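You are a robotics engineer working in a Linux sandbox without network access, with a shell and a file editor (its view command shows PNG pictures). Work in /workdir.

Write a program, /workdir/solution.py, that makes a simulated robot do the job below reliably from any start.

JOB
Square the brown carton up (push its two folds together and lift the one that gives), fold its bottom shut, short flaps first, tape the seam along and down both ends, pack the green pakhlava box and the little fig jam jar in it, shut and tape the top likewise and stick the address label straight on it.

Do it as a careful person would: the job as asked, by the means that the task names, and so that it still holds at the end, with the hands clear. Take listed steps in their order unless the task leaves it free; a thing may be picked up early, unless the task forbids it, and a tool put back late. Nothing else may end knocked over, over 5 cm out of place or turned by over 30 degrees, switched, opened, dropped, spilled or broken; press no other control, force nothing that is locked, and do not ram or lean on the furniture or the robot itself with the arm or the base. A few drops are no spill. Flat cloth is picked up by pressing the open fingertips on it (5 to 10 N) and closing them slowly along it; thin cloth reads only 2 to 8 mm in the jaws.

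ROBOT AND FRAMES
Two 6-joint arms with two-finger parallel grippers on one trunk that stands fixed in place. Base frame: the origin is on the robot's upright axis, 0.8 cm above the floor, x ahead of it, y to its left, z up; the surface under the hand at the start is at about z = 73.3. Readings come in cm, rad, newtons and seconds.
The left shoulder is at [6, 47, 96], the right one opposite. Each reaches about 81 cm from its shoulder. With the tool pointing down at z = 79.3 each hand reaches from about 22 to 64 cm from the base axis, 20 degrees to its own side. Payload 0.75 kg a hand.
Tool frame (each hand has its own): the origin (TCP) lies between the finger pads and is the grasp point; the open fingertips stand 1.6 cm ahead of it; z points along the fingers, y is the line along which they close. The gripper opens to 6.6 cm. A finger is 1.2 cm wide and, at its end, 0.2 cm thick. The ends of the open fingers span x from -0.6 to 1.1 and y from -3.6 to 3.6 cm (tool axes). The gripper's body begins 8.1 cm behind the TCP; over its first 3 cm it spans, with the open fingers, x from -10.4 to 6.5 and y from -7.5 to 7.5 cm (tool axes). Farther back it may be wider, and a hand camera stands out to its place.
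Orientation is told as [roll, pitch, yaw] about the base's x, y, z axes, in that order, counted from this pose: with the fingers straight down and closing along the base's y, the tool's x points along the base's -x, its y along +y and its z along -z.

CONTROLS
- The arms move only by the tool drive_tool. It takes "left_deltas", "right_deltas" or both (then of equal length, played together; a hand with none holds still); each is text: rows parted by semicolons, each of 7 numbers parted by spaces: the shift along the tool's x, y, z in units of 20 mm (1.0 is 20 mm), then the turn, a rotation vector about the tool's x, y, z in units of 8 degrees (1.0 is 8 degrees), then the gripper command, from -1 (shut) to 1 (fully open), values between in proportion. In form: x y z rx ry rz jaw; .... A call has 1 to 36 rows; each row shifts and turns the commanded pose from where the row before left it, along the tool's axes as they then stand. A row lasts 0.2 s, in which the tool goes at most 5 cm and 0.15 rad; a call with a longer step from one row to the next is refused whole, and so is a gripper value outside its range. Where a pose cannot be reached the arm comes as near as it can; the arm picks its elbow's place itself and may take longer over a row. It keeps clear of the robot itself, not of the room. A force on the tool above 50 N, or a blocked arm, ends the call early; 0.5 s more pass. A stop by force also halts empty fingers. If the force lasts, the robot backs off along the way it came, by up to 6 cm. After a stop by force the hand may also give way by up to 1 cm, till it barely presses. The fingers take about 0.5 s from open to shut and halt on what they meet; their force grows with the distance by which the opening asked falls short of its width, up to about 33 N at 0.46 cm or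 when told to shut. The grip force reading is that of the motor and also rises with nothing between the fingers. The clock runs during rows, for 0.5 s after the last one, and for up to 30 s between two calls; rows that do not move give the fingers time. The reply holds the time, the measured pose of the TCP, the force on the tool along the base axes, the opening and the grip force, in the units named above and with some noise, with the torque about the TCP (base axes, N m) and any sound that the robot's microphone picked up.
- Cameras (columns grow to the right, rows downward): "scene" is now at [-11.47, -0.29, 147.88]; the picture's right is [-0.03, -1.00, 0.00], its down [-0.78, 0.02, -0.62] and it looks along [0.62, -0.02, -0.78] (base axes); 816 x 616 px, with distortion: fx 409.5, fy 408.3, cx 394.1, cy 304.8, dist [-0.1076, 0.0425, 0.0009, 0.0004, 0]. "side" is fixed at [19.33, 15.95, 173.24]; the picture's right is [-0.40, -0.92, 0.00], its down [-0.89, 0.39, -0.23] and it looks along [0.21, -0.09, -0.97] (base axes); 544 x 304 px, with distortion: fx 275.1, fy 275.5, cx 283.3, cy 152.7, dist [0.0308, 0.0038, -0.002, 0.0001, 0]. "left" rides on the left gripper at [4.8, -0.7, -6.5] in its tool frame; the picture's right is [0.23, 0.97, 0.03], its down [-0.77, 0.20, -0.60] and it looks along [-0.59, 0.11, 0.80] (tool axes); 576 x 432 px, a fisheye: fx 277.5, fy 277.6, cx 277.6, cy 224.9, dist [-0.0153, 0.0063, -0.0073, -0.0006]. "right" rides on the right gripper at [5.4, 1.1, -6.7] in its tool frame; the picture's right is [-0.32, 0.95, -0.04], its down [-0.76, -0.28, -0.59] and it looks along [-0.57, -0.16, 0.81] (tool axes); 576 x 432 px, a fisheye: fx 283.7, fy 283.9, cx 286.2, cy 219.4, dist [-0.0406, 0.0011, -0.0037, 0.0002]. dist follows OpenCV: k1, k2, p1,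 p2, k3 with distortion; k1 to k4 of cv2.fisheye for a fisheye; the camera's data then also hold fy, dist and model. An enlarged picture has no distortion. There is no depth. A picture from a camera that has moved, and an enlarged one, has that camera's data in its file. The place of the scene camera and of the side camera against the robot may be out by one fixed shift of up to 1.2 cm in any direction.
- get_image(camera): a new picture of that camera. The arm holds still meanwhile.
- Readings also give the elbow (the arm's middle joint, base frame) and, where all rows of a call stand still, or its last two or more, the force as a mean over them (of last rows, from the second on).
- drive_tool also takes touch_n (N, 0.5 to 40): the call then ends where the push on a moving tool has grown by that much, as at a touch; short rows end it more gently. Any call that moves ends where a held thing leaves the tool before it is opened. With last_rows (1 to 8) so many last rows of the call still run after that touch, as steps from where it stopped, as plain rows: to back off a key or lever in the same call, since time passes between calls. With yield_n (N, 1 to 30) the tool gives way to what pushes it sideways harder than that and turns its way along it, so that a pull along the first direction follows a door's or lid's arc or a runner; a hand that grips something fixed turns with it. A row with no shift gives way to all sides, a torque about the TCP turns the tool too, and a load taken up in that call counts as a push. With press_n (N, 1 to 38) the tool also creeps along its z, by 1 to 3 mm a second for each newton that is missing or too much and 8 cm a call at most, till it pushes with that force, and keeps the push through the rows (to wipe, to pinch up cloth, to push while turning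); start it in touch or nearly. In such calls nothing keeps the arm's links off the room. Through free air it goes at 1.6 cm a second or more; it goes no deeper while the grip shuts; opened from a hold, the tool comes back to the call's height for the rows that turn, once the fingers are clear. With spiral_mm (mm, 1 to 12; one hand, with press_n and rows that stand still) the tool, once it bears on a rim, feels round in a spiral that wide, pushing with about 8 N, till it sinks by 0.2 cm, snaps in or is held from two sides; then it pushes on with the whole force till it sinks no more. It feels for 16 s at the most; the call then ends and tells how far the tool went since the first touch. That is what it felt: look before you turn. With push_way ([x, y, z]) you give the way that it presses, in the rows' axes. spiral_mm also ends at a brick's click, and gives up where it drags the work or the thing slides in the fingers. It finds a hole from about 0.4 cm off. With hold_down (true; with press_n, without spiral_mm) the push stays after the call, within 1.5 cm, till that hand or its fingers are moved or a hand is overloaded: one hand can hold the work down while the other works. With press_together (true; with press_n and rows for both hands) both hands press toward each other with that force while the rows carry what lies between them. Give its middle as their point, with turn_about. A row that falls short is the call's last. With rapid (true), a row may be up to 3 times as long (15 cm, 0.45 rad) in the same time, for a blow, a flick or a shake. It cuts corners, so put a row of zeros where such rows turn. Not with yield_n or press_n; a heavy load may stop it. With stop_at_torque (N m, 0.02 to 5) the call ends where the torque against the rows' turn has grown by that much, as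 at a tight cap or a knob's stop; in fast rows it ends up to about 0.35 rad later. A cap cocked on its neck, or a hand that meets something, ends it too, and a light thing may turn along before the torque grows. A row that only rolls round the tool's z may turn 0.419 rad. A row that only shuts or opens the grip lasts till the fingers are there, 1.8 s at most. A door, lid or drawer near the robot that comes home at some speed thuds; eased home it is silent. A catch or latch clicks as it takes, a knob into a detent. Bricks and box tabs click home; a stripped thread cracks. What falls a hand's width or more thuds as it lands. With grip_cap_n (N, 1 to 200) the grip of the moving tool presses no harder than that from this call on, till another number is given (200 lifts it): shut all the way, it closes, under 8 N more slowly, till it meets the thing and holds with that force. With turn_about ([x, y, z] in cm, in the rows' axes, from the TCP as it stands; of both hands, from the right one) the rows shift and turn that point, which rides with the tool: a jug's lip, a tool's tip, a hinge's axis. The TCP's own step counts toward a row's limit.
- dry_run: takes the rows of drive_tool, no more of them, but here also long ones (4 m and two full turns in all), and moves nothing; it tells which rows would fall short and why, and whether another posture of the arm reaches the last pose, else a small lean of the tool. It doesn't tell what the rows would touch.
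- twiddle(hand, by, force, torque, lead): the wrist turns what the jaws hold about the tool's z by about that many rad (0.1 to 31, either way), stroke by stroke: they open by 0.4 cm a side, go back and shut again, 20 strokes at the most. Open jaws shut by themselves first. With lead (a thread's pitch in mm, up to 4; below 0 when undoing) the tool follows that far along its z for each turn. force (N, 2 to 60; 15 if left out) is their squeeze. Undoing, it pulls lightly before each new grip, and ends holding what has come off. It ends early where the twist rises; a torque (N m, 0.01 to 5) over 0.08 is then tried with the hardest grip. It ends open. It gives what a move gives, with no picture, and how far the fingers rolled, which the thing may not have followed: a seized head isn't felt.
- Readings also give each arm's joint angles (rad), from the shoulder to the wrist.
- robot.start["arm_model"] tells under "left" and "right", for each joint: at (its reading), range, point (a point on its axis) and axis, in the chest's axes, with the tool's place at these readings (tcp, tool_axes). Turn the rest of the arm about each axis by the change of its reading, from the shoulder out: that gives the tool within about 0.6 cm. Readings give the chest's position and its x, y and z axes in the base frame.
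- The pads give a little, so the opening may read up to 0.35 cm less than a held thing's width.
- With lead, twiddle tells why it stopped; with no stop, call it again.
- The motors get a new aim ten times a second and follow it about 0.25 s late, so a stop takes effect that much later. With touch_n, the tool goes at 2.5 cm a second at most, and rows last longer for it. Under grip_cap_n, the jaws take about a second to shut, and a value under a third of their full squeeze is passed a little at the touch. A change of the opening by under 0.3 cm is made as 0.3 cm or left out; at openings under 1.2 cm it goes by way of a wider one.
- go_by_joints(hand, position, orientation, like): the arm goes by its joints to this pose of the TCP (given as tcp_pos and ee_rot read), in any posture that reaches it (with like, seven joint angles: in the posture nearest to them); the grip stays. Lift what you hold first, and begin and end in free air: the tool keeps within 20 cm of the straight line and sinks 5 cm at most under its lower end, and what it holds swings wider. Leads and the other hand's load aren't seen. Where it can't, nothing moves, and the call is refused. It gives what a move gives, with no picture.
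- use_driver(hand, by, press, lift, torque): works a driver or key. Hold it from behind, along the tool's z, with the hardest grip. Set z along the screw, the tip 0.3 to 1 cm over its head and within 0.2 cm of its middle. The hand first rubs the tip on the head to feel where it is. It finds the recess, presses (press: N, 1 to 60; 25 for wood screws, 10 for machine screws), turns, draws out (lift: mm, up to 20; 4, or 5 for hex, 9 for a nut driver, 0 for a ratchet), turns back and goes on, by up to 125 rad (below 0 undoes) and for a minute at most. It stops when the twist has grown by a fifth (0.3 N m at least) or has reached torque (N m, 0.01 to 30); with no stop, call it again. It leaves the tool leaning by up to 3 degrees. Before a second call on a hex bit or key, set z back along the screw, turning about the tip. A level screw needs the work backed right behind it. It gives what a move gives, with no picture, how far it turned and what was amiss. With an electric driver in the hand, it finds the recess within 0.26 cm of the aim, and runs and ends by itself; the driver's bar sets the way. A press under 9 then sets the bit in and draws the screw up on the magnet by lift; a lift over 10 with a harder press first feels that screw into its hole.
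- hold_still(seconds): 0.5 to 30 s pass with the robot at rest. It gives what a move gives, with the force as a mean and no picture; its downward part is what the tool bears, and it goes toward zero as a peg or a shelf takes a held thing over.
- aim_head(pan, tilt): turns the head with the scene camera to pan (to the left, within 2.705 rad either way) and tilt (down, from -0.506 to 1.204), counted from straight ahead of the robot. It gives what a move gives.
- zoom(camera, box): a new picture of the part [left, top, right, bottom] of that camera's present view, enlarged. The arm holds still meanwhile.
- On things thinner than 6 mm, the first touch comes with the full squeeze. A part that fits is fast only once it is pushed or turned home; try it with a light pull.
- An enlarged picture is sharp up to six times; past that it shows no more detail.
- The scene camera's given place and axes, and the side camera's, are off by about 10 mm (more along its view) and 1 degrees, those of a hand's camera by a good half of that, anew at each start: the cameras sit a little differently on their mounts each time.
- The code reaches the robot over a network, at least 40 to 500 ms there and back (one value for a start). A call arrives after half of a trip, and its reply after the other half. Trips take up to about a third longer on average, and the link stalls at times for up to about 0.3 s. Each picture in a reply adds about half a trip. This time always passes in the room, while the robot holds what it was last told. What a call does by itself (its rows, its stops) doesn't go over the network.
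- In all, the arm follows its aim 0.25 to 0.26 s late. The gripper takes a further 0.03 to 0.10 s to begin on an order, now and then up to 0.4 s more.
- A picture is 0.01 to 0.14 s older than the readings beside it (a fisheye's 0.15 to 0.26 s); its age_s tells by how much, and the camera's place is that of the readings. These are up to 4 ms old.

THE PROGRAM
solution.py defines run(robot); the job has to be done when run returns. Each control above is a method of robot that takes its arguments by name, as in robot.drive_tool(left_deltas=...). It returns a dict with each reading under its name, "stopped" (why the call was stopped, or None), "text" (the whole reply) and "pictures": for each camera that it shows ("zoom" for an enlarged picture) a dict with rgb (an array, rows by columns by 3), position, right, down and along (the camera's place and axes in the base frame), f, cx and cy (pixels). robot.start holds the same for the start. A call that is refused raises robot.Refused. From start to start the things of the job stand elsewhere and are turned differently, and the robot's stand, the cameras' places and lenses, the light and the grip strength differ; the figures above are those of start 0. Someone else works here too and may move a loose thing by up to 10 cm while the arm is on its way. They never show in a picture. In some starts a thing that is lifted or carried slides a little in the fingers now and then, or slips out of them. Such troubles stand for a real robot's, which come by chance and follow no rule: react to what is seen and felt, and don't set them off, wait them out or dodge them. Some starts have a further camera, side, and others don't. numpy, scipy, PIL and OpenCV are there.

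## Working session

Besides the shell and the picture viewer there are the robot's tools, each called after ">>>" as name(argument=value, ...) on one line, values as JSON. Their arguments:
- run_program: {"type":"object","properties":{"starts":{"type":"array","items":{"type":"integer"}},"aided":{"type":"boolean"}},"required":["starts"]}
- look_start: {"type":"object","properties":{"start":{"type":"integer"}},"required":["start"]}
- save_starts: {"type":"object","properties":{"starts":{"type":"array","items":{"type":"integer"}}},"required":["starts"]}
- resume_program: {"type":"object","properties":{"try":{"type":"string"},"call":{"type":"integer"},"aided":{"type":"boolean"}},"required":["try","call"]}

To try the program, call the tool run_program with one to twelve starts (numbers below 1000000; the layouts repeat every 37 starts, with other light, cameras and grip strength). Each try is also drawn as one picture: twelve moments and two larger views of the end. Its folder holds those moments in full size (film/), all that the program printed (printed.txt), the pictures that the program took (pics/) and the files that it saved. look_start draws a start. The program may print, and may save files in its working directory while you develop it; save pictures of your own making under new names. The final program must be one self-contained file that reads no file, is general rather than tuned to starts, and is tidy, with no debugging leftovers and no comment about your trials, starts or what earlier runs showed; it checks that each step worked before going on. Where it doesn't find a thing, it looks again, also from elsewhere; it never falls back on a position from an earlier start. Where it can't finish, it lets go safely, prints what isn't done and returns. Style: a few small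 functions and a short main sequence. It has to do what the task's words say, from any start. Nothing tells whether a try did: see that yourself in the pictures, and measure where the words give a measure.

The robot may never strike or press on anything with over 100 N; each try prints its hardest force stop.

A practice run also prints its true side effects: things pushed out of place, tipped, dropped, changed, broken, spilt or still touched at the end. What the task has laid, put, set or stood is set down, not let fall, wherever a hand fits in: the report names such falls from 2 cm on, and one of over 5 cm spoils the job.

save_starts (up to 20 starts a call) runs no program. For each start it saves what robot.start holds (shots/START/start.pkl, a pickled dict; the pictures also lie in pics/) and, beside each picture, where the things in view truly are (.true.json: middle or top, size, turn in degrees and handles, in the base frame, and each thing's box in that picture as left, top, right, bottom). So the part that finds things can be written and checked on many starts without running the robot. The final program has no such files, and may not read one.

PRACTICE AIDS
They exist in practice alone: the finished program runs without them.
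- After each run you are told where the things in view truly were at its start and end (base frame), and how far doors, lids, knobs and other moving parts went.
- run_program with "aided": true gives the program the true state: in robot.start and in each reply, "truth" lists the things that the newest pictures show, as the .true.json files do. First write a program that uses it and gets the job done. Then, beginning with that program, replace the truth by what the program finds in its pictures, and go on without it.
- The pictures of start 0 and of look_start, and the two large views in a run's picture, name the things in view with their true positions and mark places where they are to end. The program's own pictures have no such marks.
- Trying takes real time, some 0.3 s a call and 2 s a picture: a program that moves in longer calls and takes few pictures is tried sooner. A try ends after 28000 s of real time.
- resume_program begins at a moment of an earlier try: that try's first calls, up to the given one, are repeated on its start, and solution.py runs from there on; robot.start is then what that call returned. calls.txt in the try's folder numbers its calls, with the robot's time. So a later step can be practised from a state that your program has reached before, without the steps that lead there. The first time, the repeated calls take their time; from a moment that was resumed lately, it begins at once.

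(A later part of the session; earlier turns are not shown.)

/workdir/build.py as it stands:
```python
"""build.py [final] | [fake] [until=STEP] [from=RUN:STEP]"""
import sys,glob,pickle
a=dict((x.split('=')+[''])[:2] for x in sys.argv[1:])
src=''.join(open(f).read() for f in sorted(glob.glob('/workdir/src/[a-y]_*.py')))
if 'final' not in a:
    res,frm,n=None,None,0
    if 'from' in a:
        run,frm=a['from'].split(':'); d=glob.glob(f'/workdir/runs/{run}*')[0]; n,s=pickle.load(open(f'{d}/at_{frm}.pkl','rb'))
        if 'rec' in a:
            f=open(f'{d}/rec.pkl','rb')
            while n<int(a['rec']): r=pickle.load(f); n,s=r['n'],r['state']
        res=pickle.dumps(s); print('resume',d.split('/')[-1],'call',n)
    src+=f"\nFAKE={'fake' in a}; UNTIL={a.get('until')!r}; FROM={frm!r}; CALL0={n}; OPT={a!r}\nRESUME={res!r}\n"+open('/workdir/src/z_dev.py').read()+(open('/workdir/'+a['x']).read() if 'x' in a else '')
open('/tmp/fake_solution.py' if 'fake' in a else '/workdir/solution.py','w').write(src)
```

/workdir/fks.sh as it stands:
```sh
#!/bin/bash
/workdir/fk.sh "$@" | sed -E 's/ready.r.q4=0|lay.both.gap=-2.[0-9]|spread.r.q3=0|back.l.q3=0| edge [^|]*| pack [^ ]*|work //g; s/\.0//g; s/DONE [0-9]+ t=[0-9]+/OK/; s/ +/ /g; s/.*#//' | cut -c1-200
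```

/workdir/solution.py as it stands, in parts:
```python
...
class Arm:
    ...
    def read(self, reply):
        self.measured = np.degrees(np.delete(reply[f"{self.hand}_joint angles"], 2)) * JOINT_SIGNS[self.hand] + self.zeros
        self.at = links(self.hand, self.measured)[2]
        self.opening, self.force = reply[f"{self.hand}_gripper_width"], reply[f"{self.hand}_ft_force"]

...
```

```bash
cd /workdir && ./fks.sh 0 5 2>&1 | tail -4; python3 build.py final && rm -rf src_137 && cp -r src src_137 && cp solution.py final_137.py && python3 -c "import ast;ast.parse(open('solution.py').read())" && wc solution.py && head -30 solution.py && grep -n -i "truth\|pickle\|open(\|debug\|TODO" solution.py
```

```text
0 FAILED survey ValueError('operands could not be broadcast together with remapped shapes [original->remapped]: (5544,1,4,4)->(5544,1,newaxis,newaxis) (3,3,4,4)->(3,3,newaxis,newaxis) and requested sh
5 FAILED survey ValueError('operands could not be broadcast together with remapped shapes [original->remapped]: (5544,1,4,4)->(5544,1,newaxis,newaxis) (3,3,4,4)->(3,3,newaxis,newaxis) and requested sh
 1783 11221 88183 solution.py
"""Erects, packs, tapes and labels a carton with two arms.

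Lengths are in cm, angles in degrees, forces in newtons; poses are 4 x 4 matrices, alone or stacked.
A hand's pose is that of the point between its fingertips. A carton's frame has x along its
length, from the left hand's end to the right hand's, y away from the robot and z up.
"""
from collections import namedtuple
from contextlib import suppress

import cv2
import numpy as np
from numpy.linalg import inv, norm
from scipy.optimize import differential_evolution, least_squares, lsq_linear
from scipy.spatial.transform import Rotation


class Trouble(Exception):
    """A step did not come out as it should."""


class OutOfReach(Trouble):
    """An arm could not take a pose."""


# ------------------------------------------------------------------ geometry

X, Y, Z = range(3)


def sin(angle):
```

```bash
cd /workdir && grep -n "TAPE_DOWN" src/*.py
```

```text
src/e_steps.py:83:TAPE_DOWN = [[(x, z, 40, 0.5, -1), (-12.6, z - 0.3, 40, 6, -1), (-12.6, -3.7, 37, 6, -1)]
src/e_steps.py:156:                  room(RIGHT, rims, gun_at(TAPE_ROUND[2:]) @ GUN_GRIP) - 3, room(RIGHT, rims, gun_at(TAPE_DOWN) @ GUN_GRIP, [PLATFORM]) - 0.7]
src/e_steps.py:636:    for stations in (TAPE_BACK + TAPE_DOWN[0], *TAPE_DOWN[1:]):
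```

```bash
cd /workdir && sed -i 's/gun_at(TAPE_DOWN) @ GUN_GRIP/gun_at(TAPE_DOWN[0]) @ GUN_GRIP/' src/e_steps.py && grep -n "TAPE_DOWN" src/*.py && ./fks.sh 0 5 21 31 2>&1 | tail -6; python3 build.py final && rm -rf src_137 && cp -r src src_137 && cp solution.py final_137.py && wc solution.py; ls runs | tail -3
```

```text
src/e_steps.py:83:TAPE_DOWN = [[(x, z, 40, 0.5, -1), (-12.6, z - 0.3, 40, 6, -1), (-12.6, -3.7, 37, 6, -1)]
src/e_steps.py:156:                  room(RIGHT, rims, gun_at(TAPE_ROUND[2:]) @ GUN_GRIP) - 3, room(RIGHT, rims, gun_at(TAPE_DOWN[0]) @ GUN_GRIP, [PLATFORM]) - 0.7]
src/e_steps.py:636:    for stations in (TAPE_BACK + TAPE_DOWN[0], *TAPE_DOWN[1:]):
    s.M=M; s.start=pickle.load(open(f'/workdir/shots/{n}/start.pkl','rb')); T={}
                               ~~~~^^^^^^^^^^^^^^^^^^^^^^^^^^^^^^^^^^^^^^
FileNotFoundError: [Errno 2] No such file or directory: '/workdir/shots/21/start.pkl'
0 43,-14/-59| 43,-14/-59| OK 
5 40,-12/-56| 40,-12/-56| OK square.l.q5=0 jar.l.q3=0 
31 43,-14/-59| 43,-14/-59| OK jar.l.q3=0 
 1783 11221 88186 solution.py
134_start71
135_start71
136_start71
```

>>> run_program(starts=[248,253,255,252,243,245,222,227,235,239,231,36])

```text
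start 248: the program ran to its end; ended at 1048 s after 414 calls; force stops 0; side effects: none; picture: runs/137_start248/film.png
truly, at the start (base frame, cm): brown carton middle [39.3, -4.3, 74.3], turned -65.0 degrees; green pakhlava box middle [28.5, 38.8, 75.8], turned -15.0 degrees; brown carton inside top [35.3, -6.2, 82.0], turned -65.0 degrees; little fig jam jar middle [29.7, 25.6, 76.6], turned -74.0 degrees; address label middle [45.1, 37.0, 81.6], turned -89.0 degrees; label feeder middle [47.7, 37.1, 77.9], turned -89.0 degrees; brown carton left bottom flap middle [30.1, -4.8, 75.0], turned to 0.0 degrees (shut 90.0, open 0.0); brown carton front bottom flap middle [31.3, -8.1, 74.3], turned to 0.0 degrees (shut 90.0, open 0.0); brown carton left wall middle [37.8, -1.1, 75.0], turned to 2.0 degrees (shut 90.0, open 0.0); brown carton left top flap middle [45.5, 2.5, 75.0], turned to 0.0 degrees (shut 90.0, open 0.0); brown carton front top flap middle [47.3, -0.5, 74.3], turned to 0.0 degrees (shut 90.0, open 0.0); brown carton back bottom flap middle [37.7, -21.6, 75.2], turned to 0.4 degrees (shut 90.0, open 0.0); brown carton back wall middle [45.7, -17.8, 75.2], turned to 178.0 degrees (shut 90.0, open 0.0); brown carton back top flap middle [53.8, -14.0, 75.2], turned to 0.0 degrees (shut 90.0, open 0.0)
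truly, at the end (base frame, cm): brown carton middle [44.1, -4.8, 79.4], turned -53.0 degrees; green pakhlava box middle [36.3, -6.8, 76.5], turned -53.0 degrees; brown carton inside top [37.9, -9.3, 74.9], turned -53.0 degrees; little fig jam jar middle [42.1, -14.4, 77.3], turned 9.0 degrees; address label middle [40.3, -8.4, 84.6], turned -143.0 degrees; label feeder middle [47.7, 37.1, 77.9], turned -89.0 degrees; red tape gun middle [49.1, -36.6, 77.0], turned -40.0 degrees; brown carton right top flap middle [42.3, -15.2, 84.0], turned to 90.0 degrees (shut 90.0, open 0.0); brown carton right wall middle [44.5, -18.3, 79.4], turned to 90.5 degrees (shut 90.0, open 0.0); brown carton back top flap middle [34.7, -11.5, 84.4], turned to 90.2 degrees (shut 90.0, open 0.0); brown carton back wall middle [31.6, -13.8, 79.4], turned to 89.5 degrees (shut 90.0, open 0.0); brown carton front top flap middle [41.0, -7.0, 84.4], turned to 90.3 degrees (shut 90.0, open 0.0); brown carton left top flap middle [33.4, -3.4, 84.0], turned to 90.0 degrees (shut 90.0, open 0.0); brown carton left wall middle [31.2, -0.3, 79.4], turned to 90.5 degrees (shut 90.0, open 0.0); brown carton back bottom flap middle [34.7, -11.5, 74.3], turned to 90.0 degrees (shut 90.0, open 0.0)
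truly, parts that move: brown carton left bottom flap turns from 90 (shut) to 0 (open) degrees: 0 at the start, 0 to 115.5 on the way, 89.7 at the end; brown carton front bottom flap turns from 90 (shut) to 0 (open) degrees: 0 at the start, -5.2 to 90.3 on the way, 90 at the end; brown carton left wall turns from 90 (shut) to 0 (open) degrees: 2 at the start, 2 to 135 on the way, 90.5 at the end; brown carton left top flap turns from 90 (shut) to 0 (open) degrees: 0 at the start, 0 to 118.4 on the way, 90 at the end; brown carton front top flap turns from 90 (shut) to 0 (open) degrees: 0 at the start, -40.7 to 90.3 on the way, 90.3 at the end; brown carton back bottom flap turns from 90 (shut) to 0 (open) degrees: 0.4 at the start, -5 to 90.3 on the way, 90 at the end; brown carton back wall turns from 90 (shut) to 0 (open) degrees: 178 at the start, 45 to 178 on the way, 89.5 at the end; brown carton back top flap turns from 90 (shut) to 0 (open) degrees: 0 at the start, -33.2 to 90.3 on the way, 90.2 at the end
The carton is packed, taped at both ends and labelled.

start 253: the program ran to its end; ended at 1174 s after 428 calls; force stops 0; side effects: none; picture: runs/137_start253/film.png
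truly, at the start (base frame, cm): brown carton middle [37.2, -11.8, 73.9], turned 9.0 degrees; green pakhlava box middle [32.8, 39.3, 75.3], turned 26.0 degrees; brown carton inside top [38.0, -16.2, 81.6], turned 9.0 degrees; little fig jam jar middle [37.7, 26.6, 76.3], turned -84.0 degrees; address label middle [53.4, 36.0, 81.2], turned -94.0 degrees; brown carton left top flap middle [32.4, -4.0, 74.5], turned to 0.0 degrees (shut 90.0, open 0.0); brown carton left wall middle [33.8, -12.4, 74.5], turned to 2.0 degrees (shut 90.0, open 0.0); brown carton front top flap middle [35.8, -3.0, 73.9], turned to 0.0 degrees (shut 90.0, open 0.0); label feeder middle [56.0, 35.8, 77.5], turned -94.0 degrees; brown carton left bottom flap middle [35.2, -20.8, 74.5], turned to 0.0 degrees (shut 90.0, open 0.0); brown carton front bottom flap middle [38.7, -20.6, 73.9], turned to 0.0 degrees (shut 90.0, open 0.0); brown carton back top flap middle [50.6, -0.6, 74.8], turned to 0.0 degrees (shut 90.0, open 0.0); brown carton back wall middle [52.0, -9.4, 74.8], turned to 178.0 degrees (shut 90.0, open 0.0); brown carton right top flap middle [54.1, -0.4, 74.1], turned to -0.0 degrees (shut 90.0, open 0.0); brown carton back bottom flap middle [53.5, -18.1, 74.8], turned to 0.0 degrees (shut 90.0, open 0.0); red tape gun middle [47.7, -37.2, 76.6], turned -42.0 degrees
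truly, at the end (base frame, cm): brown carton middle [46.5, -6.8, 79.0], turned -58.0 degrees; green pakhlava box middle [38.6, -8.4, 76.0], turned -58.0 degrees; brown carton inside top [40.0, -10.9, 74.5], turned -58.0 degrees; little fig jam jar middle [44.1, -16.9, 77.0], turned -112.0 degrees; address label middle [42.8, -10.3, 84.2], turned -147.0 degrees; brown carton right top flap middle [43.9, -17.1, 83.6], turned to 90.0 degrees (shut 90.0, open 0.0); red tape gun middle [47.8, -37.6, 76.6], turned -42.0 degrees; label feeder middle [56.0, 35.8, 77.5], turned -94.0 degrees; brown carton right wall middle [45.9, -20.4, 79.0], turned to 90.0 degrees (shut 90.0, open 0.0); brown carton back top flap middle [36.7, -12.9, 84.0], turned to 90.2 degrees (shut 90.0, open 0.0); brown carton back wall middle [33.5, -14.9, 79.0], turned to 90.0 degrees (shut 90.0, open 0.0); brown carton front top flap middle [43.3, -8.9, 84.0], turned to 90.3 degrees (shut 90.0, open 0.0); brown carton left top flap middle [36.1, -4.6, 83.6], turned to 90.0 degrees (shut 90.0, open 0.0); brown carton back bottom flap middle [36.7, -12.9, 73.9], turned to 90.0 degrees (shut 90.0, open 0.0); brown carton left wall middle [34.1, -1.4, 79.0], turned to 89.9 degrees (shut 90.0, open 0.0); brown carton front bottom flap middle [43.3, -8.9, 73.9], turned to 90.0 degrees (shut 90.0, open 0.0)
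truly, parts that move: brown carton left top flap turns from 90 (shut) to 0 (open) degrees: 0 at the start, 0 to 117 on the way, 90 at the end; brown carton left wall turns from 90 (shut) to 0 (open) degrees: 2 at the start, 2 to 135 on the way, 89.9 at the end; brown carton front top flap turns from 90 (shut) to 0 (open) degrees: 0 at the start, -36.2 to 90.3 on the way, 90.3 at the end; brown carton left bottom flap turns from 90 (shut) to 0 (open) degrees: 0 at the start, 0 to 118.5 on the way, 89.7 at the end; brown carton front bottom flap turns from 90 (shut) to 0 (open) degrees: 0 at the start, -1.1 to 90.3 on the way, 90 at the end; brown carton back top flap turns from 90 (shut) to 0 (open) degrees: 0 at the start, -35.4 to 90.3 on the way, 90.2 at the end; brown carton back wall turns from 90 (shut) to 0 (open) degrees: 178 at the start, 45 to 178 on the way, 90 at the end; brown carton right top flap turns from 90 (shut) to 0 (open) degrees: -0 at the start, -0 to 112.8 on the way, 90 at the end
The carton is packed, taped at both ends and labelled.

start 255: the program ran to its end; ended at 1047 s after 390 calls; force stops 0; side effects: none; picture: runs/137_start255/film.png
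truly, at the start (base frame, cm): brown carton middle [42.9, -4.2, 74.6], turned -80.0 degrees; green pakhlava box middle [40.0, 28.1, 76.1], turned 33.0 degrees; brown carton inside top [38.5, -5.0, 82.3], turned -80.0 degrees; little fig jam jar middle [37.7, 17.0, 77.1], turned -106.0 degrees; address label middle [56.5, 21.3, 82.0], turned -88.0 degrees; brown carton left bottom flap middle [33.9, -2.2, 75.3], turned to 0.0 degrees (shut 90.0, open 0.0); brown carton front bottom flap middle [34.2, -5.8, 74.6], turned to 0.0 degrees (shut 90.0, open 0.0); label feeder middle [59.1, 21.3, 78.2], turned -88.0 degrees; brown carton left wall middle [42.3, -0.7, 75.3], turned to 2.0 degrees (shut 90.0, open 0.0); brown carton back bottom flap middle [36.9, -20.5, 75.6], turned to 0.0 degrees (shut 90.0, open 0.0); brown carton left top flap middle [50.6, 0.8, 75.3], turned to 0.0 degrees (shut 90.0, open 0.0); brown carton back wall middle [45.6, -18.9, 75.6], turned to 178.0 degrees (shut 90.0, open 0.0); brown carton front top flap middle [51.6, -2.6, 74.6], turned to 0.0 degrees (shut 90.0, open 0.0); brown carton back top flap middle [54.3, -17.3, 75.6], turned to 0.0 degrees (shut 90.0, open 0.0)
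truly, at the end (base frame, cm): brown carton middle [45.6, -9.4, 79.7], turned -58.0 degrees; green pakhlava box middle [37.3, -10.2, 76.8], turned -57.0 degrees; brown carton inside top [39.1, -13.5, 75.2], turned -58.0 degrees; little fig jam jar middle [43.0, -19.4, 77.8], turned -119.0 degrees; address label middle [41.0, -12.7, 85.0], turned -149.0 degrees; brown carton right top flap middle [43.0, -19.7, 84.4], turned to 90.0 degrees (shut 90.0, open 0.0); brown carton right wall middle [45.0, -22.9, 79.7], turned to 90.0 degrees (shut 90.0, open 0.0); brown carton back top flap middle [35.8, -15.5, 84.8], turned to 90.2 degrees (shut 90.0, open 0.0); brown carton front top flap middle [42.3, -11.4, 84.8], turned to 90.3 degrees (shut 90.0, open 0.0); red tape gun middle [55.8, -45.2, 77.4], turned 10.0 degrees; brown carton back wall middle [32.6, -17.6, 79.7], turned to 90.0 degrees (shut 90.0, open 0.0); label feeder middle [59.1, 21.4, 78.2], turned -88.0 degrees; brown carton right bottom flap middle [43.0, -19.7, 75.0], turned to 89.7 degrees (shut 90.0, open 0.0); brown carton left top flap middle [35.1, -7.2, 84.4], turned to 90.0 degrees (shut 90.0, open 0.0); brown carton back bottom flap middle [35.8, -15.5, 74.6], turned to 90.0 degrees (shut 90.0, open 0.0); brown carton front bottom flap middle [42.3, -11.4, 74.6], turned to 90.0 degrees (shut 90.0, open 0.0)
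truly, parts that move: brown carton left bottom flap turns from 90 (shut) to 0 (open) degrees: 0 at the start, 0 to 118 on the way, 89.7 at the end; brown carton front bottom flap turns from 90 (shut) to 0 (open) degrees: 0 at the start, -2.1 to 90.3 on the way, 90 at the end; brown carton left wall turns from 90 (shut) to 0 (open) degrees: 2 at the start, 2 to 135 on the way, 90 at the end; brown carton back bottom flap turns from 90 (shut) to 0 (open) degrees: 0 at the start, -2 to 90.3 on the way, 90 at the end; brown carton left top flap turns from 90 (shut) to 0 (open) degrees: 0 at the start, 0 to 118 on the way, 90 at the end; brown carton back wall turns from 90 (shut) to 0 (open) degrees: 178 at the start, 45 to 178 on the way, 90 at the end; brown carton front top flap turns from 90 (shut) to 0 (open) degrees: 0 at the start, -39.2 to 90.3 on the way, 90.3 at the end; brown carton back top flap turns from 90 (shut) to 0 (open) degrees: 0 at the start, -32.3 to 90.3 on the way, 90.2 at the end
The carton is packed, taped at both ends and labelled.

start 252: the program ran to its end; ended at 1000 s after 398 calls; force stops 0; side effects: none; picture: runs/137_start252/film.png
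truly, at the start (base frame, cm): brown carton middle [47.5, -11.4, 75.1], turned -109.0 degrees; green pakhlava box middle [46.6, 26.3, 76.5], turned 0.0 degrees; brown carton inside top [43.3, -9.9, 82.8], turned -109.0 degrees; little fig jam jar middle [44.1, 17.3, 77.6], turned -77.0 degrees; address label middle [61.3, 21.2, 82.4], turned -92.0 degrees; brown carton front bottom flap middle [39.1, -8.5, 75.1], turned to 0.0 degrees (shut 90.0, open 0.0); brown carton back bottom flap middle [34.1, -22.6, 76.0], turned to 0.0 degrees (shut 90.0, open 0.0); brown carton left bottom flap middle [40.6, -5.3, 75.7], turned to 0.0 degrees (shut 90.0, open 0.0); brown carton back wall middle [42.5, -25.6, 76.0], turned to 178.0 degrees (shut 90.0, open 0.0); brown carton left wall middle [48.6, -8.1, 75.7], turned to 2.0 degrees (shut 90.0, open 0.0); brown carton front top flap middle [55.8, -14.4, 75.1], turned to 0.0 degrees (shut 90.0, open 0.0); brown carton left top flap middle [56.6, -10.9, 75.7], turned to 0.0 degrees (shut 90.0, open 0.0); brown carton back top flap middle [50.9, -28.5, 76.0], turned to 0.0 degrees (shut 90.0, open 0.0); label feeder middle [63.9, 21.1, 78.7], turned -92.0 degrees
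truly, at the end (base frame, cm): brown carton middle [48.8, -7.8, 80.2], turned -56.0 degrees; green pakhlava box middle [40.6, -9.2, 77.2], turned -56.0 degrees; brown carton inside top [42.4, -12.1, 75.7], turned -56.0 degrees; little fig jam jar middle [46.4, -18.1, 78.3], turned -88.0 degrees; address label middle [44.4, -11.2, 85.4], turned -145.0 degrees; brown carton right top flap middle [46.6, -18.2, 84.8], turned to 90.0 degrees (shut 90.0, open 0.0); brown carton back top flap middle [39.2, -14.3, 85.2], turned to 90.2 degrees (shut 90.0, open 0.0); brown carton right wall middle [48.7, -21.4, 80.2], turned to 89.7 degrees (shut 90.0, open 0.0); red tape gun middle [54.0, -48.5, 77.8], turned 62.0 degrees; brown carton back wall middle [36.1, -16.4, 80.2], turned to 90.3 degrees (shut 90.0, open 0.0); brown carton front top flap middle [45.6, -9.9, 85.2], turned to 90.3 degrees (shut 90.0, open 0.0); label feeder middle [63.9, 21.1, 78.7], turned -92.0 degrees; brown carton left top flap middle [38.3, -6.0, 84.8], turned to 90.0 degrees (shut 90.0, open 0.0); brown carton back bottom flap middle [39.2, -14.3, 75.1], turned to 90.0 degrees (shut 90.0, open 0.0); brown carton front bottom flap middle [45.6, -9.9, 75.1], turned to 90.0 degrees (shut 90.0, open 0.0); brown carton left wall middle [36.2, -2.8, 80.2], turned to 89.7 degrees (shut 90.0, open 0.0)
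truly, parts that move: brown carton front bottom flap turns from 90 (shut) to 0 (open) degrees: 0 at the start, 0 to 90.3 on the way, 90 at the end; brown carton back bottom flap turns from 90 (shut) to 0 (open) degrees: 0 at the start, -0.8 to 90.3 on the way, 90 at the end; brown carton left bottom flap turns from 90 (shut) to 0 (open) degrees: 0 at the start, 0 to 116.1 on the way, 89.7 at the end; brown carton back wall turns from 90 (shut) to 0 (open) degrees: 178 at the start, 45 to 178 on the way, 90.3 at the end; brown carton left wall turns from 90 (shut) to 0 (open) degrees: 2 at the start, 2 to 135 on the way, 89.7 at the end; brown carton front top flap turns from 90 (shut) to 0 (open) degrees: 0 at the start, -34.5 to 90.3 on the way, 90.3 at the end; brown carton left top flap turns from 90 (shut) to 0 (open) degrees: 0 at the start, 0 to 117.3 on the way, 90 at the end; brown carton back top flap turns from 90 (shut) to 0 (open) degrees: 0 at the start, -32.6 to 90.3 on the way, 90.2 at the end
The carton is packed, taped at both ends and labelled.

start 243: the program ran to its end; ended at 1178 s after 415 calls; force stops 0; side effects: none; picture: runs/137_start243/film.png
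truly, at the start (base frame, cm): brown carton middle [47.4, -15.6, 74.0], turned -106.0 degrees; green pakhlava box middle [37.4, 21.2, 75.6], turned -1.0 degrees; brown carton inside top [43.1, -14.4, 81.7], turned -106.0 degrees; little fig jam jar middle [35.3, 10.2, 76.4], turned -99.0 degrees; address label middle [56.9, 21.5, 81.4], turned -91.0 degrees; brown carton front bottom flap middle [38.8, -13.1, 74.0], turned to 0.0 degrees (shut 90.0, open 0.0); brown carton left bottom flap middle [40.2, -9.9, 74.7], turned to 0.0 degrees (shut 90.0, open 0.0); brown carton back bottom flap middle [34.7, -27.6, 75.0], turned to 0.0 degrees (shut 90.0, open 0.0); brown carton left wall middle [48.4, -12.2, 74.7], turned to 2.0 degrees (shut 90.0, open 0.0); brown carton back wall middle [43.3, -30.0, 75.0], turned to 178.0 degrees (shut 90.0, open 0.0); label feeder middle [59.5, 21.4, 77.6], turned -91.0 degrees; brown carton front top flap middle [55.9, -18.0, 74.0], turned to 0.0 degrees (shut 90.0, open 0.0); brown carton left top flap middle [56.5, -14.5, 74.7], turned to 0.0 degrees (shut 90.0, open 0.0); brown carton back top flap middle [51.8, -32.4, 75.0], turned to 0.0 degrees (shut 90.0, open 0.0)
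truly, at the end (base frame, cm): brown carton middle [49.6, -8.2, 79.1], turned -56.0 degrees; green pakhlava box middle [41.3, -9.0, 76.3], turned -56.0 degrees; brown carton inside top [43.3, -12.6, 74.6], turned -56.0 degrees; little fig jam jar middle [47.4, -18.1, 77.2], turned -108.0 degrees; address label middle [45.8, -11.5, 84.4], turned -145.0 degrees; brown carton right top flap middle [47.5, -18.7, 83.8], turned to 90.0 degrees (shut 90.0, open 0.0); brown carton back top flap middle [40.1, -14.8, 84.2], turned to 90.2 degrees (shut 90.0, open 0.0); brown carton right wall middle [49.6, -21.8, 79.1], turned to 89.9 degrees (shut 90.0, open 0.0); brown carton back wall middle [37.0, -16.9, 79.1], turned to 90.1 degrees (shut 90.0, open 0.0); label feeder middle [59.5, 21.4, 77.6], turned -91.0 degrees; brown carton front top flap middle [46.5, -10.4, 84.2], turned to 90.3 degrees (shut 90.0, open 0.0); red tape gun middle [54.0, -55.0, 76.8], turned 0.0 degrees; brown carton left top flap middle [39.1, -6.5, 83.8], turned to 90.0 degrees (shut 90.0, open 0.0); brown carton back bottom flap middle [40.1, -14.8, 74.0], turned to 90.0 degrees (shut 90.0, open 0.0); brown carton front bottom flap middle [46.5, -10.4, 74.0], turned to 90.0 degrees (shut 90.0, open 0.0); brown carton left wall middle [37.0, -3.4, 79.1], turned to 89.9 degrees (shut 90.0, open 0.0)
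truly, parts that move: brown carton front bottom flap turns from 90 (shut) to 0 (open) degrees: 0 at the start, 0 to 90.3 on the way, 90 at the end; brown carton left bottom flap turns from 90 (shut) to 0 (open) degrees: 0 at the start, 0 to 115.1 on the way, 89.7 at the end; brown carton back bottom flap turns from 90 (shut) to 0 (open) degrees: 0 at the start, -0.4 to 90.3 on the way, 90 at the end; brown carton left wall turns from 90 (shut) to 0 (open) degrees: 2 at the start, 2 to 135 on the way, 89.9 at the end; brown carton back wall turns from 90 (shut) to 0 (open) degrees: 178 at the start, 45 to 178 on the way, 90.1 at the end; brown carton front top flap turns from 90 (shut) to 0 (open) degrees: 0 at the start, -41.5 to 90.3 on the way, 90.3 at the end; brown carton left top flap turns from 90 (shut) to 0 (open) degrees: 0 at the start, 0 to 114.9 on the way, 90 at the end; brown carton back top flap turns from 90 (shut) to 0 (open) degrees: 0 at the start, -34.5 to 90.3 on the way, 90.2 at the end
The carton is packed, taped at both ends and labelled.

start 245: the program ran to its end; ended at 1031 s after 424 calls; force stops 0; side effects: none; picture: runs/137_start245/film.png
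truly, at the start (base frame, cm): brown carton middle [38.2, -12.2, 74.4], turned -86.0 degrees; green pakhlava box middle [39.5, 27.7, 76.0], turned 5.0 degrees; brown carton inside top [33.8, -12.5, 82.1], turned -86.0 degrees; little fig jam jar middle [42.4, 11.6, 76.7], turned -65.0 degrees; address label middle [59.6, 16.9, 81.8], turned -68.0 degrees; brown carton left bottom flap middle [29.5, -9.3, 75.1], turned to 0.0 degrees (shut 90.0, open 0.0); brown carton left wall middle [38.0, -8.7, 75.1], turned to 2.0 degrees (shut 90.0, open 0.0); brown carton front bottom flap middle [29.4, -12.8, 74.4], turned to 0.0 degrees (shut 90.0, open 0.0); brown carton left top flap middle [46.4, -8.0, 75.1], turned to 0.0 degrees (shut 90.0, open 0.0); brown carton front top flap middle [47.1, -11.5, 74.4], turned to 0.0 degrees (shut 90.0, open 0.0); brown carton back wall middle [39.3, -27.1, 75.4], turned to 178.0 degrees (shut 90.0, open 0.0); brown carton back bottom flap middle [30.5, -27.8, 75.4], turned to 0.0 degrees (shut 90.0, open 0.0); brown carton back top flap middle [48.2, -26.4, 75.4], turned to 0.0 degrees (shut 90.0, open 0.0); label feeder middle [62.0, 17.9, 78.0], turned -68.0 degrees; red tape gun middle [44.1, -49.0, 77.2], turned 21.0 degrees
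truly, at the end (base frame, cm): brown carton middle [47.5, -7.1, 79.5], turned -55.0 degrees; green pakhlava box middle [39.5, -8.7, 76.6], turned -57.0 degrees; brown carton inside top [41.2, -11.5, 75.1], turned -55.0 degrees; little fig jam jar middle [45.1, -16.9, 77.4], turned -2.0 degrees; address label middle [43.8, -10.9, 84.8], turned -147.0 degrees; brown carton right top flap middle [45.3, -17.6, 84.2], turned to 90.0 degrees (shut 90.0, open 0.0); red tape gun middle [44.4, -48.8, 77.2], turned 22.0 degrees; brown carton right wall middle [47.5, -20.7, 79.5], turned to 89.8 degrees (shut 90.0, open 0.0); brown carton back top flap middle [38.0, -13.7, 84.6], turned to 90.2 degrees (shut 90.0, open 0.0); brown carton back wall middle [34.8, -15.9, 79.5], turned to 90.2 degrees (shut 90.0, open 0.0); brown carton front top flap middle [44.3, -9.3, 84.6], turned to 90.3 degrees (shut 90.0, open 0.0); label feeder middle [62.0, 17.9, 78.0], turned -68.0 degrees; brown carton left top flap middle [37.0, -5.4, 84.2], turned to 90.0 degrees (shut 90.0, open 0.0); brown carton back bottom flap middle [38.0, -13.7, 74.4], turned to 90.0 degrees (shut 90.0, open 0.0); brown carton left wall middle [34.8, -2.3, 79.5], turned to 89.8 degrees (shut 90.0, open 0.0); brown carton front bottom flap middle [44.3, -9.3, 74.4], turned to 90.0 degrees (shut 90.0, open 0.0)
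truly, parts that move: brown carton left bottom flap turns from 90 (shut) to 0 (open) degrees: 0 at the start, 0 to 117.4 on the way, 89.7 at the end; brown carton left wall turns from 90 (shut) to 0 (open) degrees: 2 at the start, 2 to 135 on the way, 89.8 at the end; brown carton front bottom flap turns from 90 (shut) to 0 (open) degrees: 0 at the start, -0.7 to 90.3 on the way, 90 at the end; brown carton left top flap turns from 90 (shut) to 0 (open) degrees: 0 at the start, 0 to 116.2 on the way, 90 at the end; brown carton front top flap turns from 90 (shut) to 0 (open) degrees: 0 at the start, -40 to 90.3 on the way, 90.3 at the end; brown carton back wall turns from 90 (shut) to 0 (open) degrees: 178 at the start, 45 to 178 on the way, 90.2 at the end; brown carton back bottom flap turns from 90 (shut) to 0 (open) degrees: 0 at the start, -0.3 to 90.3 on the way, 90 at the end; brown carton back top flap turns from 90 (shut) to 0 (open) degrees: 0 at the start, -33 to 90.3 on the way, 90.2 at the end
The carton is packed, taped at both ends and labelled.

start 222: the program ran to its end; ended at 1077 s after 419 calls; force stops 0; side effects: none; picture: runs/137_start222/film.png
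truly, at the start (base frame, cm): brown carton middle [44.0, -7.0, 73.4], turned -80.0 degrees; green pakhlava box middle [37.1, 32.1, 75.0], turned 0.0 degrees; brown carton inside top [39.6, -7.8, 81.1], turned -80.0 degrees; little fig jam jar middle [39.6, 20.7, 75.6], turned -108.0 degrees; address label middle [54.5, 27.6, 80.8], turned -91.0 degrees; brown carton left bottom flap middle [35.0, -5.0, 74.1], turned to 0.0 degrees (shut 90.0, open 0.0); brown carton front bottom flap middle [35.2, -8.6, 73.4], turned to 0.0 degrees (shut 90.0, open 0.0); label feeder middle [57.1, 27.6, 77.0], turned -91.0 degrees; brown carton left wall middle [43.4, -3.6, 74.1], turned to 2.0 degrees (shut 90.0, open 0.0); brown carton back bottom flap middle [37.8, -23.3, 74.3], turned to 0.0 degrees (shut 90.0, open 0.0); brown carton left top flap middle [51.8, -2.1, 74.1], turned to 0.0 degrees (shut 90.0, open 0.0); brown carton back wall middle [46.6, -21.8, 74.3], turned to 178.0 degrees (shut 90.0, open 0.0); brown carton front top flap middle [52.7, -5.5, 73.4], turned to 0.0 degrees (shut 90.0, open 0.0); brown carton back top flap middle [55.3, -20.3, 74.3], turned to 0.0 degrees (shut 90.0, open 0.0)
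truly, at the end (base frame, cm): brown carton middle [48.6, -7.7, 78.5], turned -54.0 degrees; green pakhlava box middle [40.2, -9.0, 75.7], turned -56.0 degrees; brown carton inside top [42.3, -12.2, 74.0], turned -54.0 degrees; little fig jam jar middle [46.4, -18.1, 76.3], turned -134.0 degrees; address label middle [44.2, -11.0, 83.7], turned -145.0 degrees; brown carton right top flap middle [46.6, -18.2, 83.2], turned to 90.0 degrees (shut 90.0, open 0.0); red tape gun middle [48.7, -41.6, 76.1], turned 11.0 degrees; brown carton back top flap middle [39.2, -14.5, 83.5], turned to 90.2 degrees (shut 90.0, open 0.0); brown carton right wall middle [48.8, -21.3, 78.5], turned to 89.6 degrees (shut 90.0, open 0.0); label feeder middle [57.1, 27.6, 77.0], turned -91.0 degrees; brown carton back wall middle [36.1, -16.7, 78.5], turned to 90.4 degrees (shut 90.0, open 0.0); brown carton front top flap middle [45.5, -10.0, 83.5], turned to 90.3 degrees (shut 90.0, open 0.0); brown carton left top flap middle [38.1, -6.2, 83.2], turned to 90.0 degrees (shut 90.0, open 0.0); brown carton back bottom flap middle [39.2, -14.5, 73.4], turned to 90.0 degrees (shut 90.0, open 0.0); brown carton front bottom flap middle [45.5, -10.0, 73.4], turned to 90.0 degrees (shut 90.0, open 0.0); brown carton left wall middle [35.8, -3.1, 78.5], turned to 89.6 degrees (shut 90.0, open 0.0)
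truly, parts that move: brown carton left bottom flap turns from 90 (shut) to 0 (open) degrees: 0 at the start, 0 to 113.6 on the way, 89.7 at the end; brown carton front bottom flap turns from 90 (shut) to 0 (open) degrees: 0 at the start, -0.5 to 90.3 on the way, 90 at the end; brown carton left wall turns from 90 (shut) to 0 (open) degrees: 2 at the start, 2 to 135 on the way, 89.6 at the end; brown carton back bottom flap turns from 90 (shut) to 0 (open) degrees: 0 at the start, -1.2 to 90.3 on the way, 90 at the end; brown carton left top flap turns from 90 (shut) to 0 (open) degrees: 0 at the start, 0 to 114.8 on the way, 90 at the end; brown carton back wall turns from 90 (shut) to 0 (open) degrees: 178 at the start, 45 to 178 on the way, 90.4 at the end; brown carton front top flap turns from 90 (shut) to 0 (open) degrees: 0 at the start, -38 to 90.3 on the way, 90.3 at the end; brown carton back top flap turns from 90 (shut) to 0 (open) degrees: 0 at the start, -31.8 to 90.3 on the way, 90.2 at the end
The carton is packed, taped at both ends and labelled.

start 227: the program ran to its end; ended at 1077 s after 397 calls; force stops 0; side effects: none; picture: runs/137_start227/film.png
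truly, at the start (base frame, cm): brown carton middle [35.6, -4.4, 74.5], turned -66.0 degrees; green pakhlava box middle [35.6, 29.4, 76.1], turned 17.0 degrees; brown carton inside top [31.5, -6.2, 82.2], turned -66.0 degrees; little fig jam jar middle [32.7, 19.1, 76.9], turned -69.0 degrees; address label middle [50.8, 26.9, 81.9], turned -98.0 degrees; label feeder middle [53.4, 26.6, 78.1], turned -98.0 degrees; brown carton front bottom flap middle [27.5, -8.0, 74.5], turned to 0.0 degrees (shut 90.0, open 0.0); brown carton left wall middle [34.1, -1.2, 75.2], turned to 2.0 degrees (shut 90.0, open 0.0); brown carton left bottom flap middle [26.4, -4.7, 75.2], turned to 0.0 degrees (shut 90.0, open 0.0); brown carton back wall middle [41.7, -18.1, 75.5], turned to 178.0 degrees (shut 90.0, open 0.0); brown carton back bottom flap middle [33.6, -21.7, 75.5], turned to 0.0 degrees (shut 90.0, open 0.0); brown carton front top flap middle [43.7, -0.8, 74.5], turned to 0.0 degrees (shut 90.0, open 0.0); brown carton left top flap middle [41.9, 2.3, 75.2], turned to 0.0 degrees (shut 90.0, open 0.0); brown carton back top flap middle [49.8, -14.4, 75.5], turned to 0.0 degrees (shut 90.0, open 0.0); red tape gun middle [46.1, -46.5, 77.3], turned 85.0 degrees
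truly, at the end (base frame, cm): brown carton middle [45.7, -7.4, 79.6], turned -57.0 degrees; green pakhlava box middle [37.6, -9.0, 76.8], turned -57.0 degrees; brown carton inside top [39.2, -11.6, 75.2], turned -57.0 degrees; little fig jam jar middle [43.2, -17.4, 77.7], turned -81.0 degrees; address label middle [41.2, -10.6, 84.9], turned -147.0 degrees; brown carton right top flap middle [43.2, -17.8, 84.3], turned to 90.0 degrees (shut 90.0, open 0.0); red tape gun middle [45.9, -46.2, 77.3], turned 85.0 degrees; label feeder middle [53.4, 26.6, 78.1], turned -98.0 degrees; brown carton right wall middle [45.3, -21.0, 79.6], turned to 89.8 degrees (shut 90.0, open 0.0); brown carton back top flap middle [36.0, -13.7, 84.7], turned to 90.2 degrees (shut 90.0, open 0.0); brown carton front top flap middle [42.5, -9.5, 84.7], turned to 90.3 degrees (shut 90.0, open 0.0); brown carton back wall middle [32.8, -15.8, 79.6], turned to 90.2 degrees (shut 90.0, open 0.0); brown carton left top flap middle [35.2, -5.4, 84.3], turned to 90.0 degrees (shut 90.0, open 0.0); brown carton back bottom flap middle [36.0, -13.7, 74.5], turned to 90.0 degrees (shut 90.0, open 0.0); brown carton front bottom flap middle [42.5, -9.5, 74.5], turned to 90.0 degrees (shut 90.0, open 0.0); brown carton left wall middle [33.2, -2.2, 79.6], turned to 89.8 degrees (shut 90.0, open 0.0)
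truly, parts that move: brown carton front bottom flap turns from 90 (shut) to 0 (open) degrees: 0 at the start, -4.1 to 90.3 on the way, 90 at the end; brown carton left wall turns from 90 (shut) to 0 (open) degrees: 2 at the start, 2 to 135 on the way, 89.8 at the end; brown carton left bottom flap turns from 90 (shut) to 0 (open) degrees: 0 at the start, 0 to 117.7 on the way, 89.7 at the end; brown carton back wall turns from 90 (shut) to 0 (open) degrees: 178 at the start, 45 to 178 on the way, 90.2 at the end; brown carton back bottom flap turns from 90 (shut) to 0 (open) degrees: 0 at the start, -0.3 to 90.3 on the way, 90 at the end; brown carton front top flap turns from 90 (shut) to 0 (open) degrees: 0 at the start, -37.5 to 90.3 on the way, 90.3 at the end; brown carton left top flap turns from 90 (shut) to 0 (open) degrees: 0 at the start, 0 to 117.8 on the way, 90 at the end; brown carton back top flap turns from 90 (shut) to 0 (open) degrees: 0 at the start, -34.2 to 90.3 on the way, 90.2 at the end
The carton is packed, taped at both ends and labelled.

start 235: the program ran to its end; ended at 1026 s after 422 calls; force stops 0; side effects: none; picture: runs/137_start235/film.png
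truly, at the start (base frame, cm): brown carton middle [47.1, -12.5, 74.9], turned -80.0 degrees; green pakhlava box middle [45.2, 28.7, 76.5], turned -8.0 degrees; brown carton inside top [42.7, -13.3, 82.6], turned -80.0 degrees; little fig jam jar middle [46.3, 12.4, 77.3], turned -119.0 degrees; address label middle [58.4, 23.8, 82.2], turned -89.0 degrees; brown carton left bottom flap middle [38.1, -10.6, 75.6], turned to 0.0 degrees (shut 90.0, open 0.0); brown carton front bottom flap middle [38.4, -14.1, 74.9], turned to 0.0 degrees (shut 90.0, open 0.0); brown carton left wall middle [46.5, -9.1, 75.6], turned to 2.0 degrees (shut 90.0, open 0.0); label feeder middle [61.0, 23.8, 78.5], turned -89.0 degrees; brown carton back bottom flap middle [41.0, -28.9, 75.8], turned to 0.0 degrees (shut 90.0, open 0.0); brown carton back wall middle [49.8, -27.3, 75.8], turned to 178.0 degrees (shut 90.0, open 0.0); brown carton left top flap middle [54.9, -7.6, 75.6], turned to 0.0 degrees (shut 90.0, open 0.0); brown carton front top flap middle [55.9, -11.0, 74.9], turned to 0.0 degrees (shut 90.0, open 0.0); brown carton back top flap middle [58.5, -25.7, 75.8], turned to 0.0 degrees (shut 90.0, open 0.0)
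truly, at the end (base frame, cm): brown carton middle [50.1, -8.4, 80.0], turned -56.0 degrees; green pakhlava box middle [41.9, -9.4, 77.2], turned -55.0 degrees; brown carton inside top [43.7, -12.7, 75.5], turned -56.0 degrees; little fig jam jar middle [47.8, -18.1, 78.0], turned -70.0 degrees; address label middle [45.9, -11.8, 85.3], turned -146.0 degrees; brown carton right top flap middle [47.9, -18.7, 84.6], turned to 90.0 degrees (shut 90.0, open 0.0); brown carton back top flap middle [40.5, -14.8, 85.0], turned to 90.2 degrees (shut 90.0, open 0.0); brown carton right wall middle [50.0, -21.9, 80.0], turned to 90.5 degrees (shut 90.0, open 0.0); brown carton back wall middle [37.3, -17.0, 80.0], turned to 89.5 degrees (shut 90.0, open 0.0); brown carton front top flap middle [46.9, -10.6, 85.0], turned to 90.3 degrees (shut 90.0, open 0.0); label feeder middle [61.0, 23.8, 78.5], turned -89.0 degrees; red tape gun middle [55.9, -51.8, 77.6], turned -14.0 degrees; brown carton left top flap middle [39.5, -6.6, 84.6], turned to 90.0 degrees (shut 90.0, open 0.0); brown carton back bottom flap middle [40.5, -14.8, 74.9], turned to 90.0 degrees (shut 90.0, open 0.0); brown carton front bottom flap middle [46.9, -10.6, 74.9], turned to 90.0 degrees (shut 90.0, open 0.0); brown carton left wall middle [37.4, -3.5, 80.0], turned to 90.5 degrees (shut 90.0, open 0.0)
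truly, parts that move: brown carton left bottom flap turns from 90 (shut) to 0 (open) degrees: 0 at the start, 0 to 114.2 on the way, 89.7 at the end; brown carton front bottom flap turns from 90 (shut) to 0 (open) degrees: 0 at the start, -3.2 to 90.3 on the way, 90 at the end; brown carton left wall turns from 90 (shut) to 0 (open) degrees: 2 at the start, 2 to 135 on the way, 90.5 at the end; brown carton back bottom flap turns from 90 (shut) to 0 (open) degrees: 0 at the start, -3 to 90.3 on the way, 90 at the end; brown carton back wall turns from 90 (shut) to 0 (open) degrees: 178 at the start, 45 to 178 on the way, 89.5 at the end; brown carton left top flap turns from 90 (shut) to 0 (open) degrees: 0 at the start, 0 to 117.1 on the way, 90 at the end; brown carton front top flap turns from 90 (shut) to 0 (open) degrees: 0 at the start, -37.7 to 90.3 on the way, 90.3 at the end; brown carton back top flap turns from 90 (shut) to 0 (open) degrees: 0 at the start, -34.2 to 90.3 on the way, 90.2 at the end
The carton is packed, taped at both ends and labelled.

start 239: the program ran to its end; ended at 1001 s after 422 calls; force stops 0; side effects: none; picture: runs/137_start239/film.png
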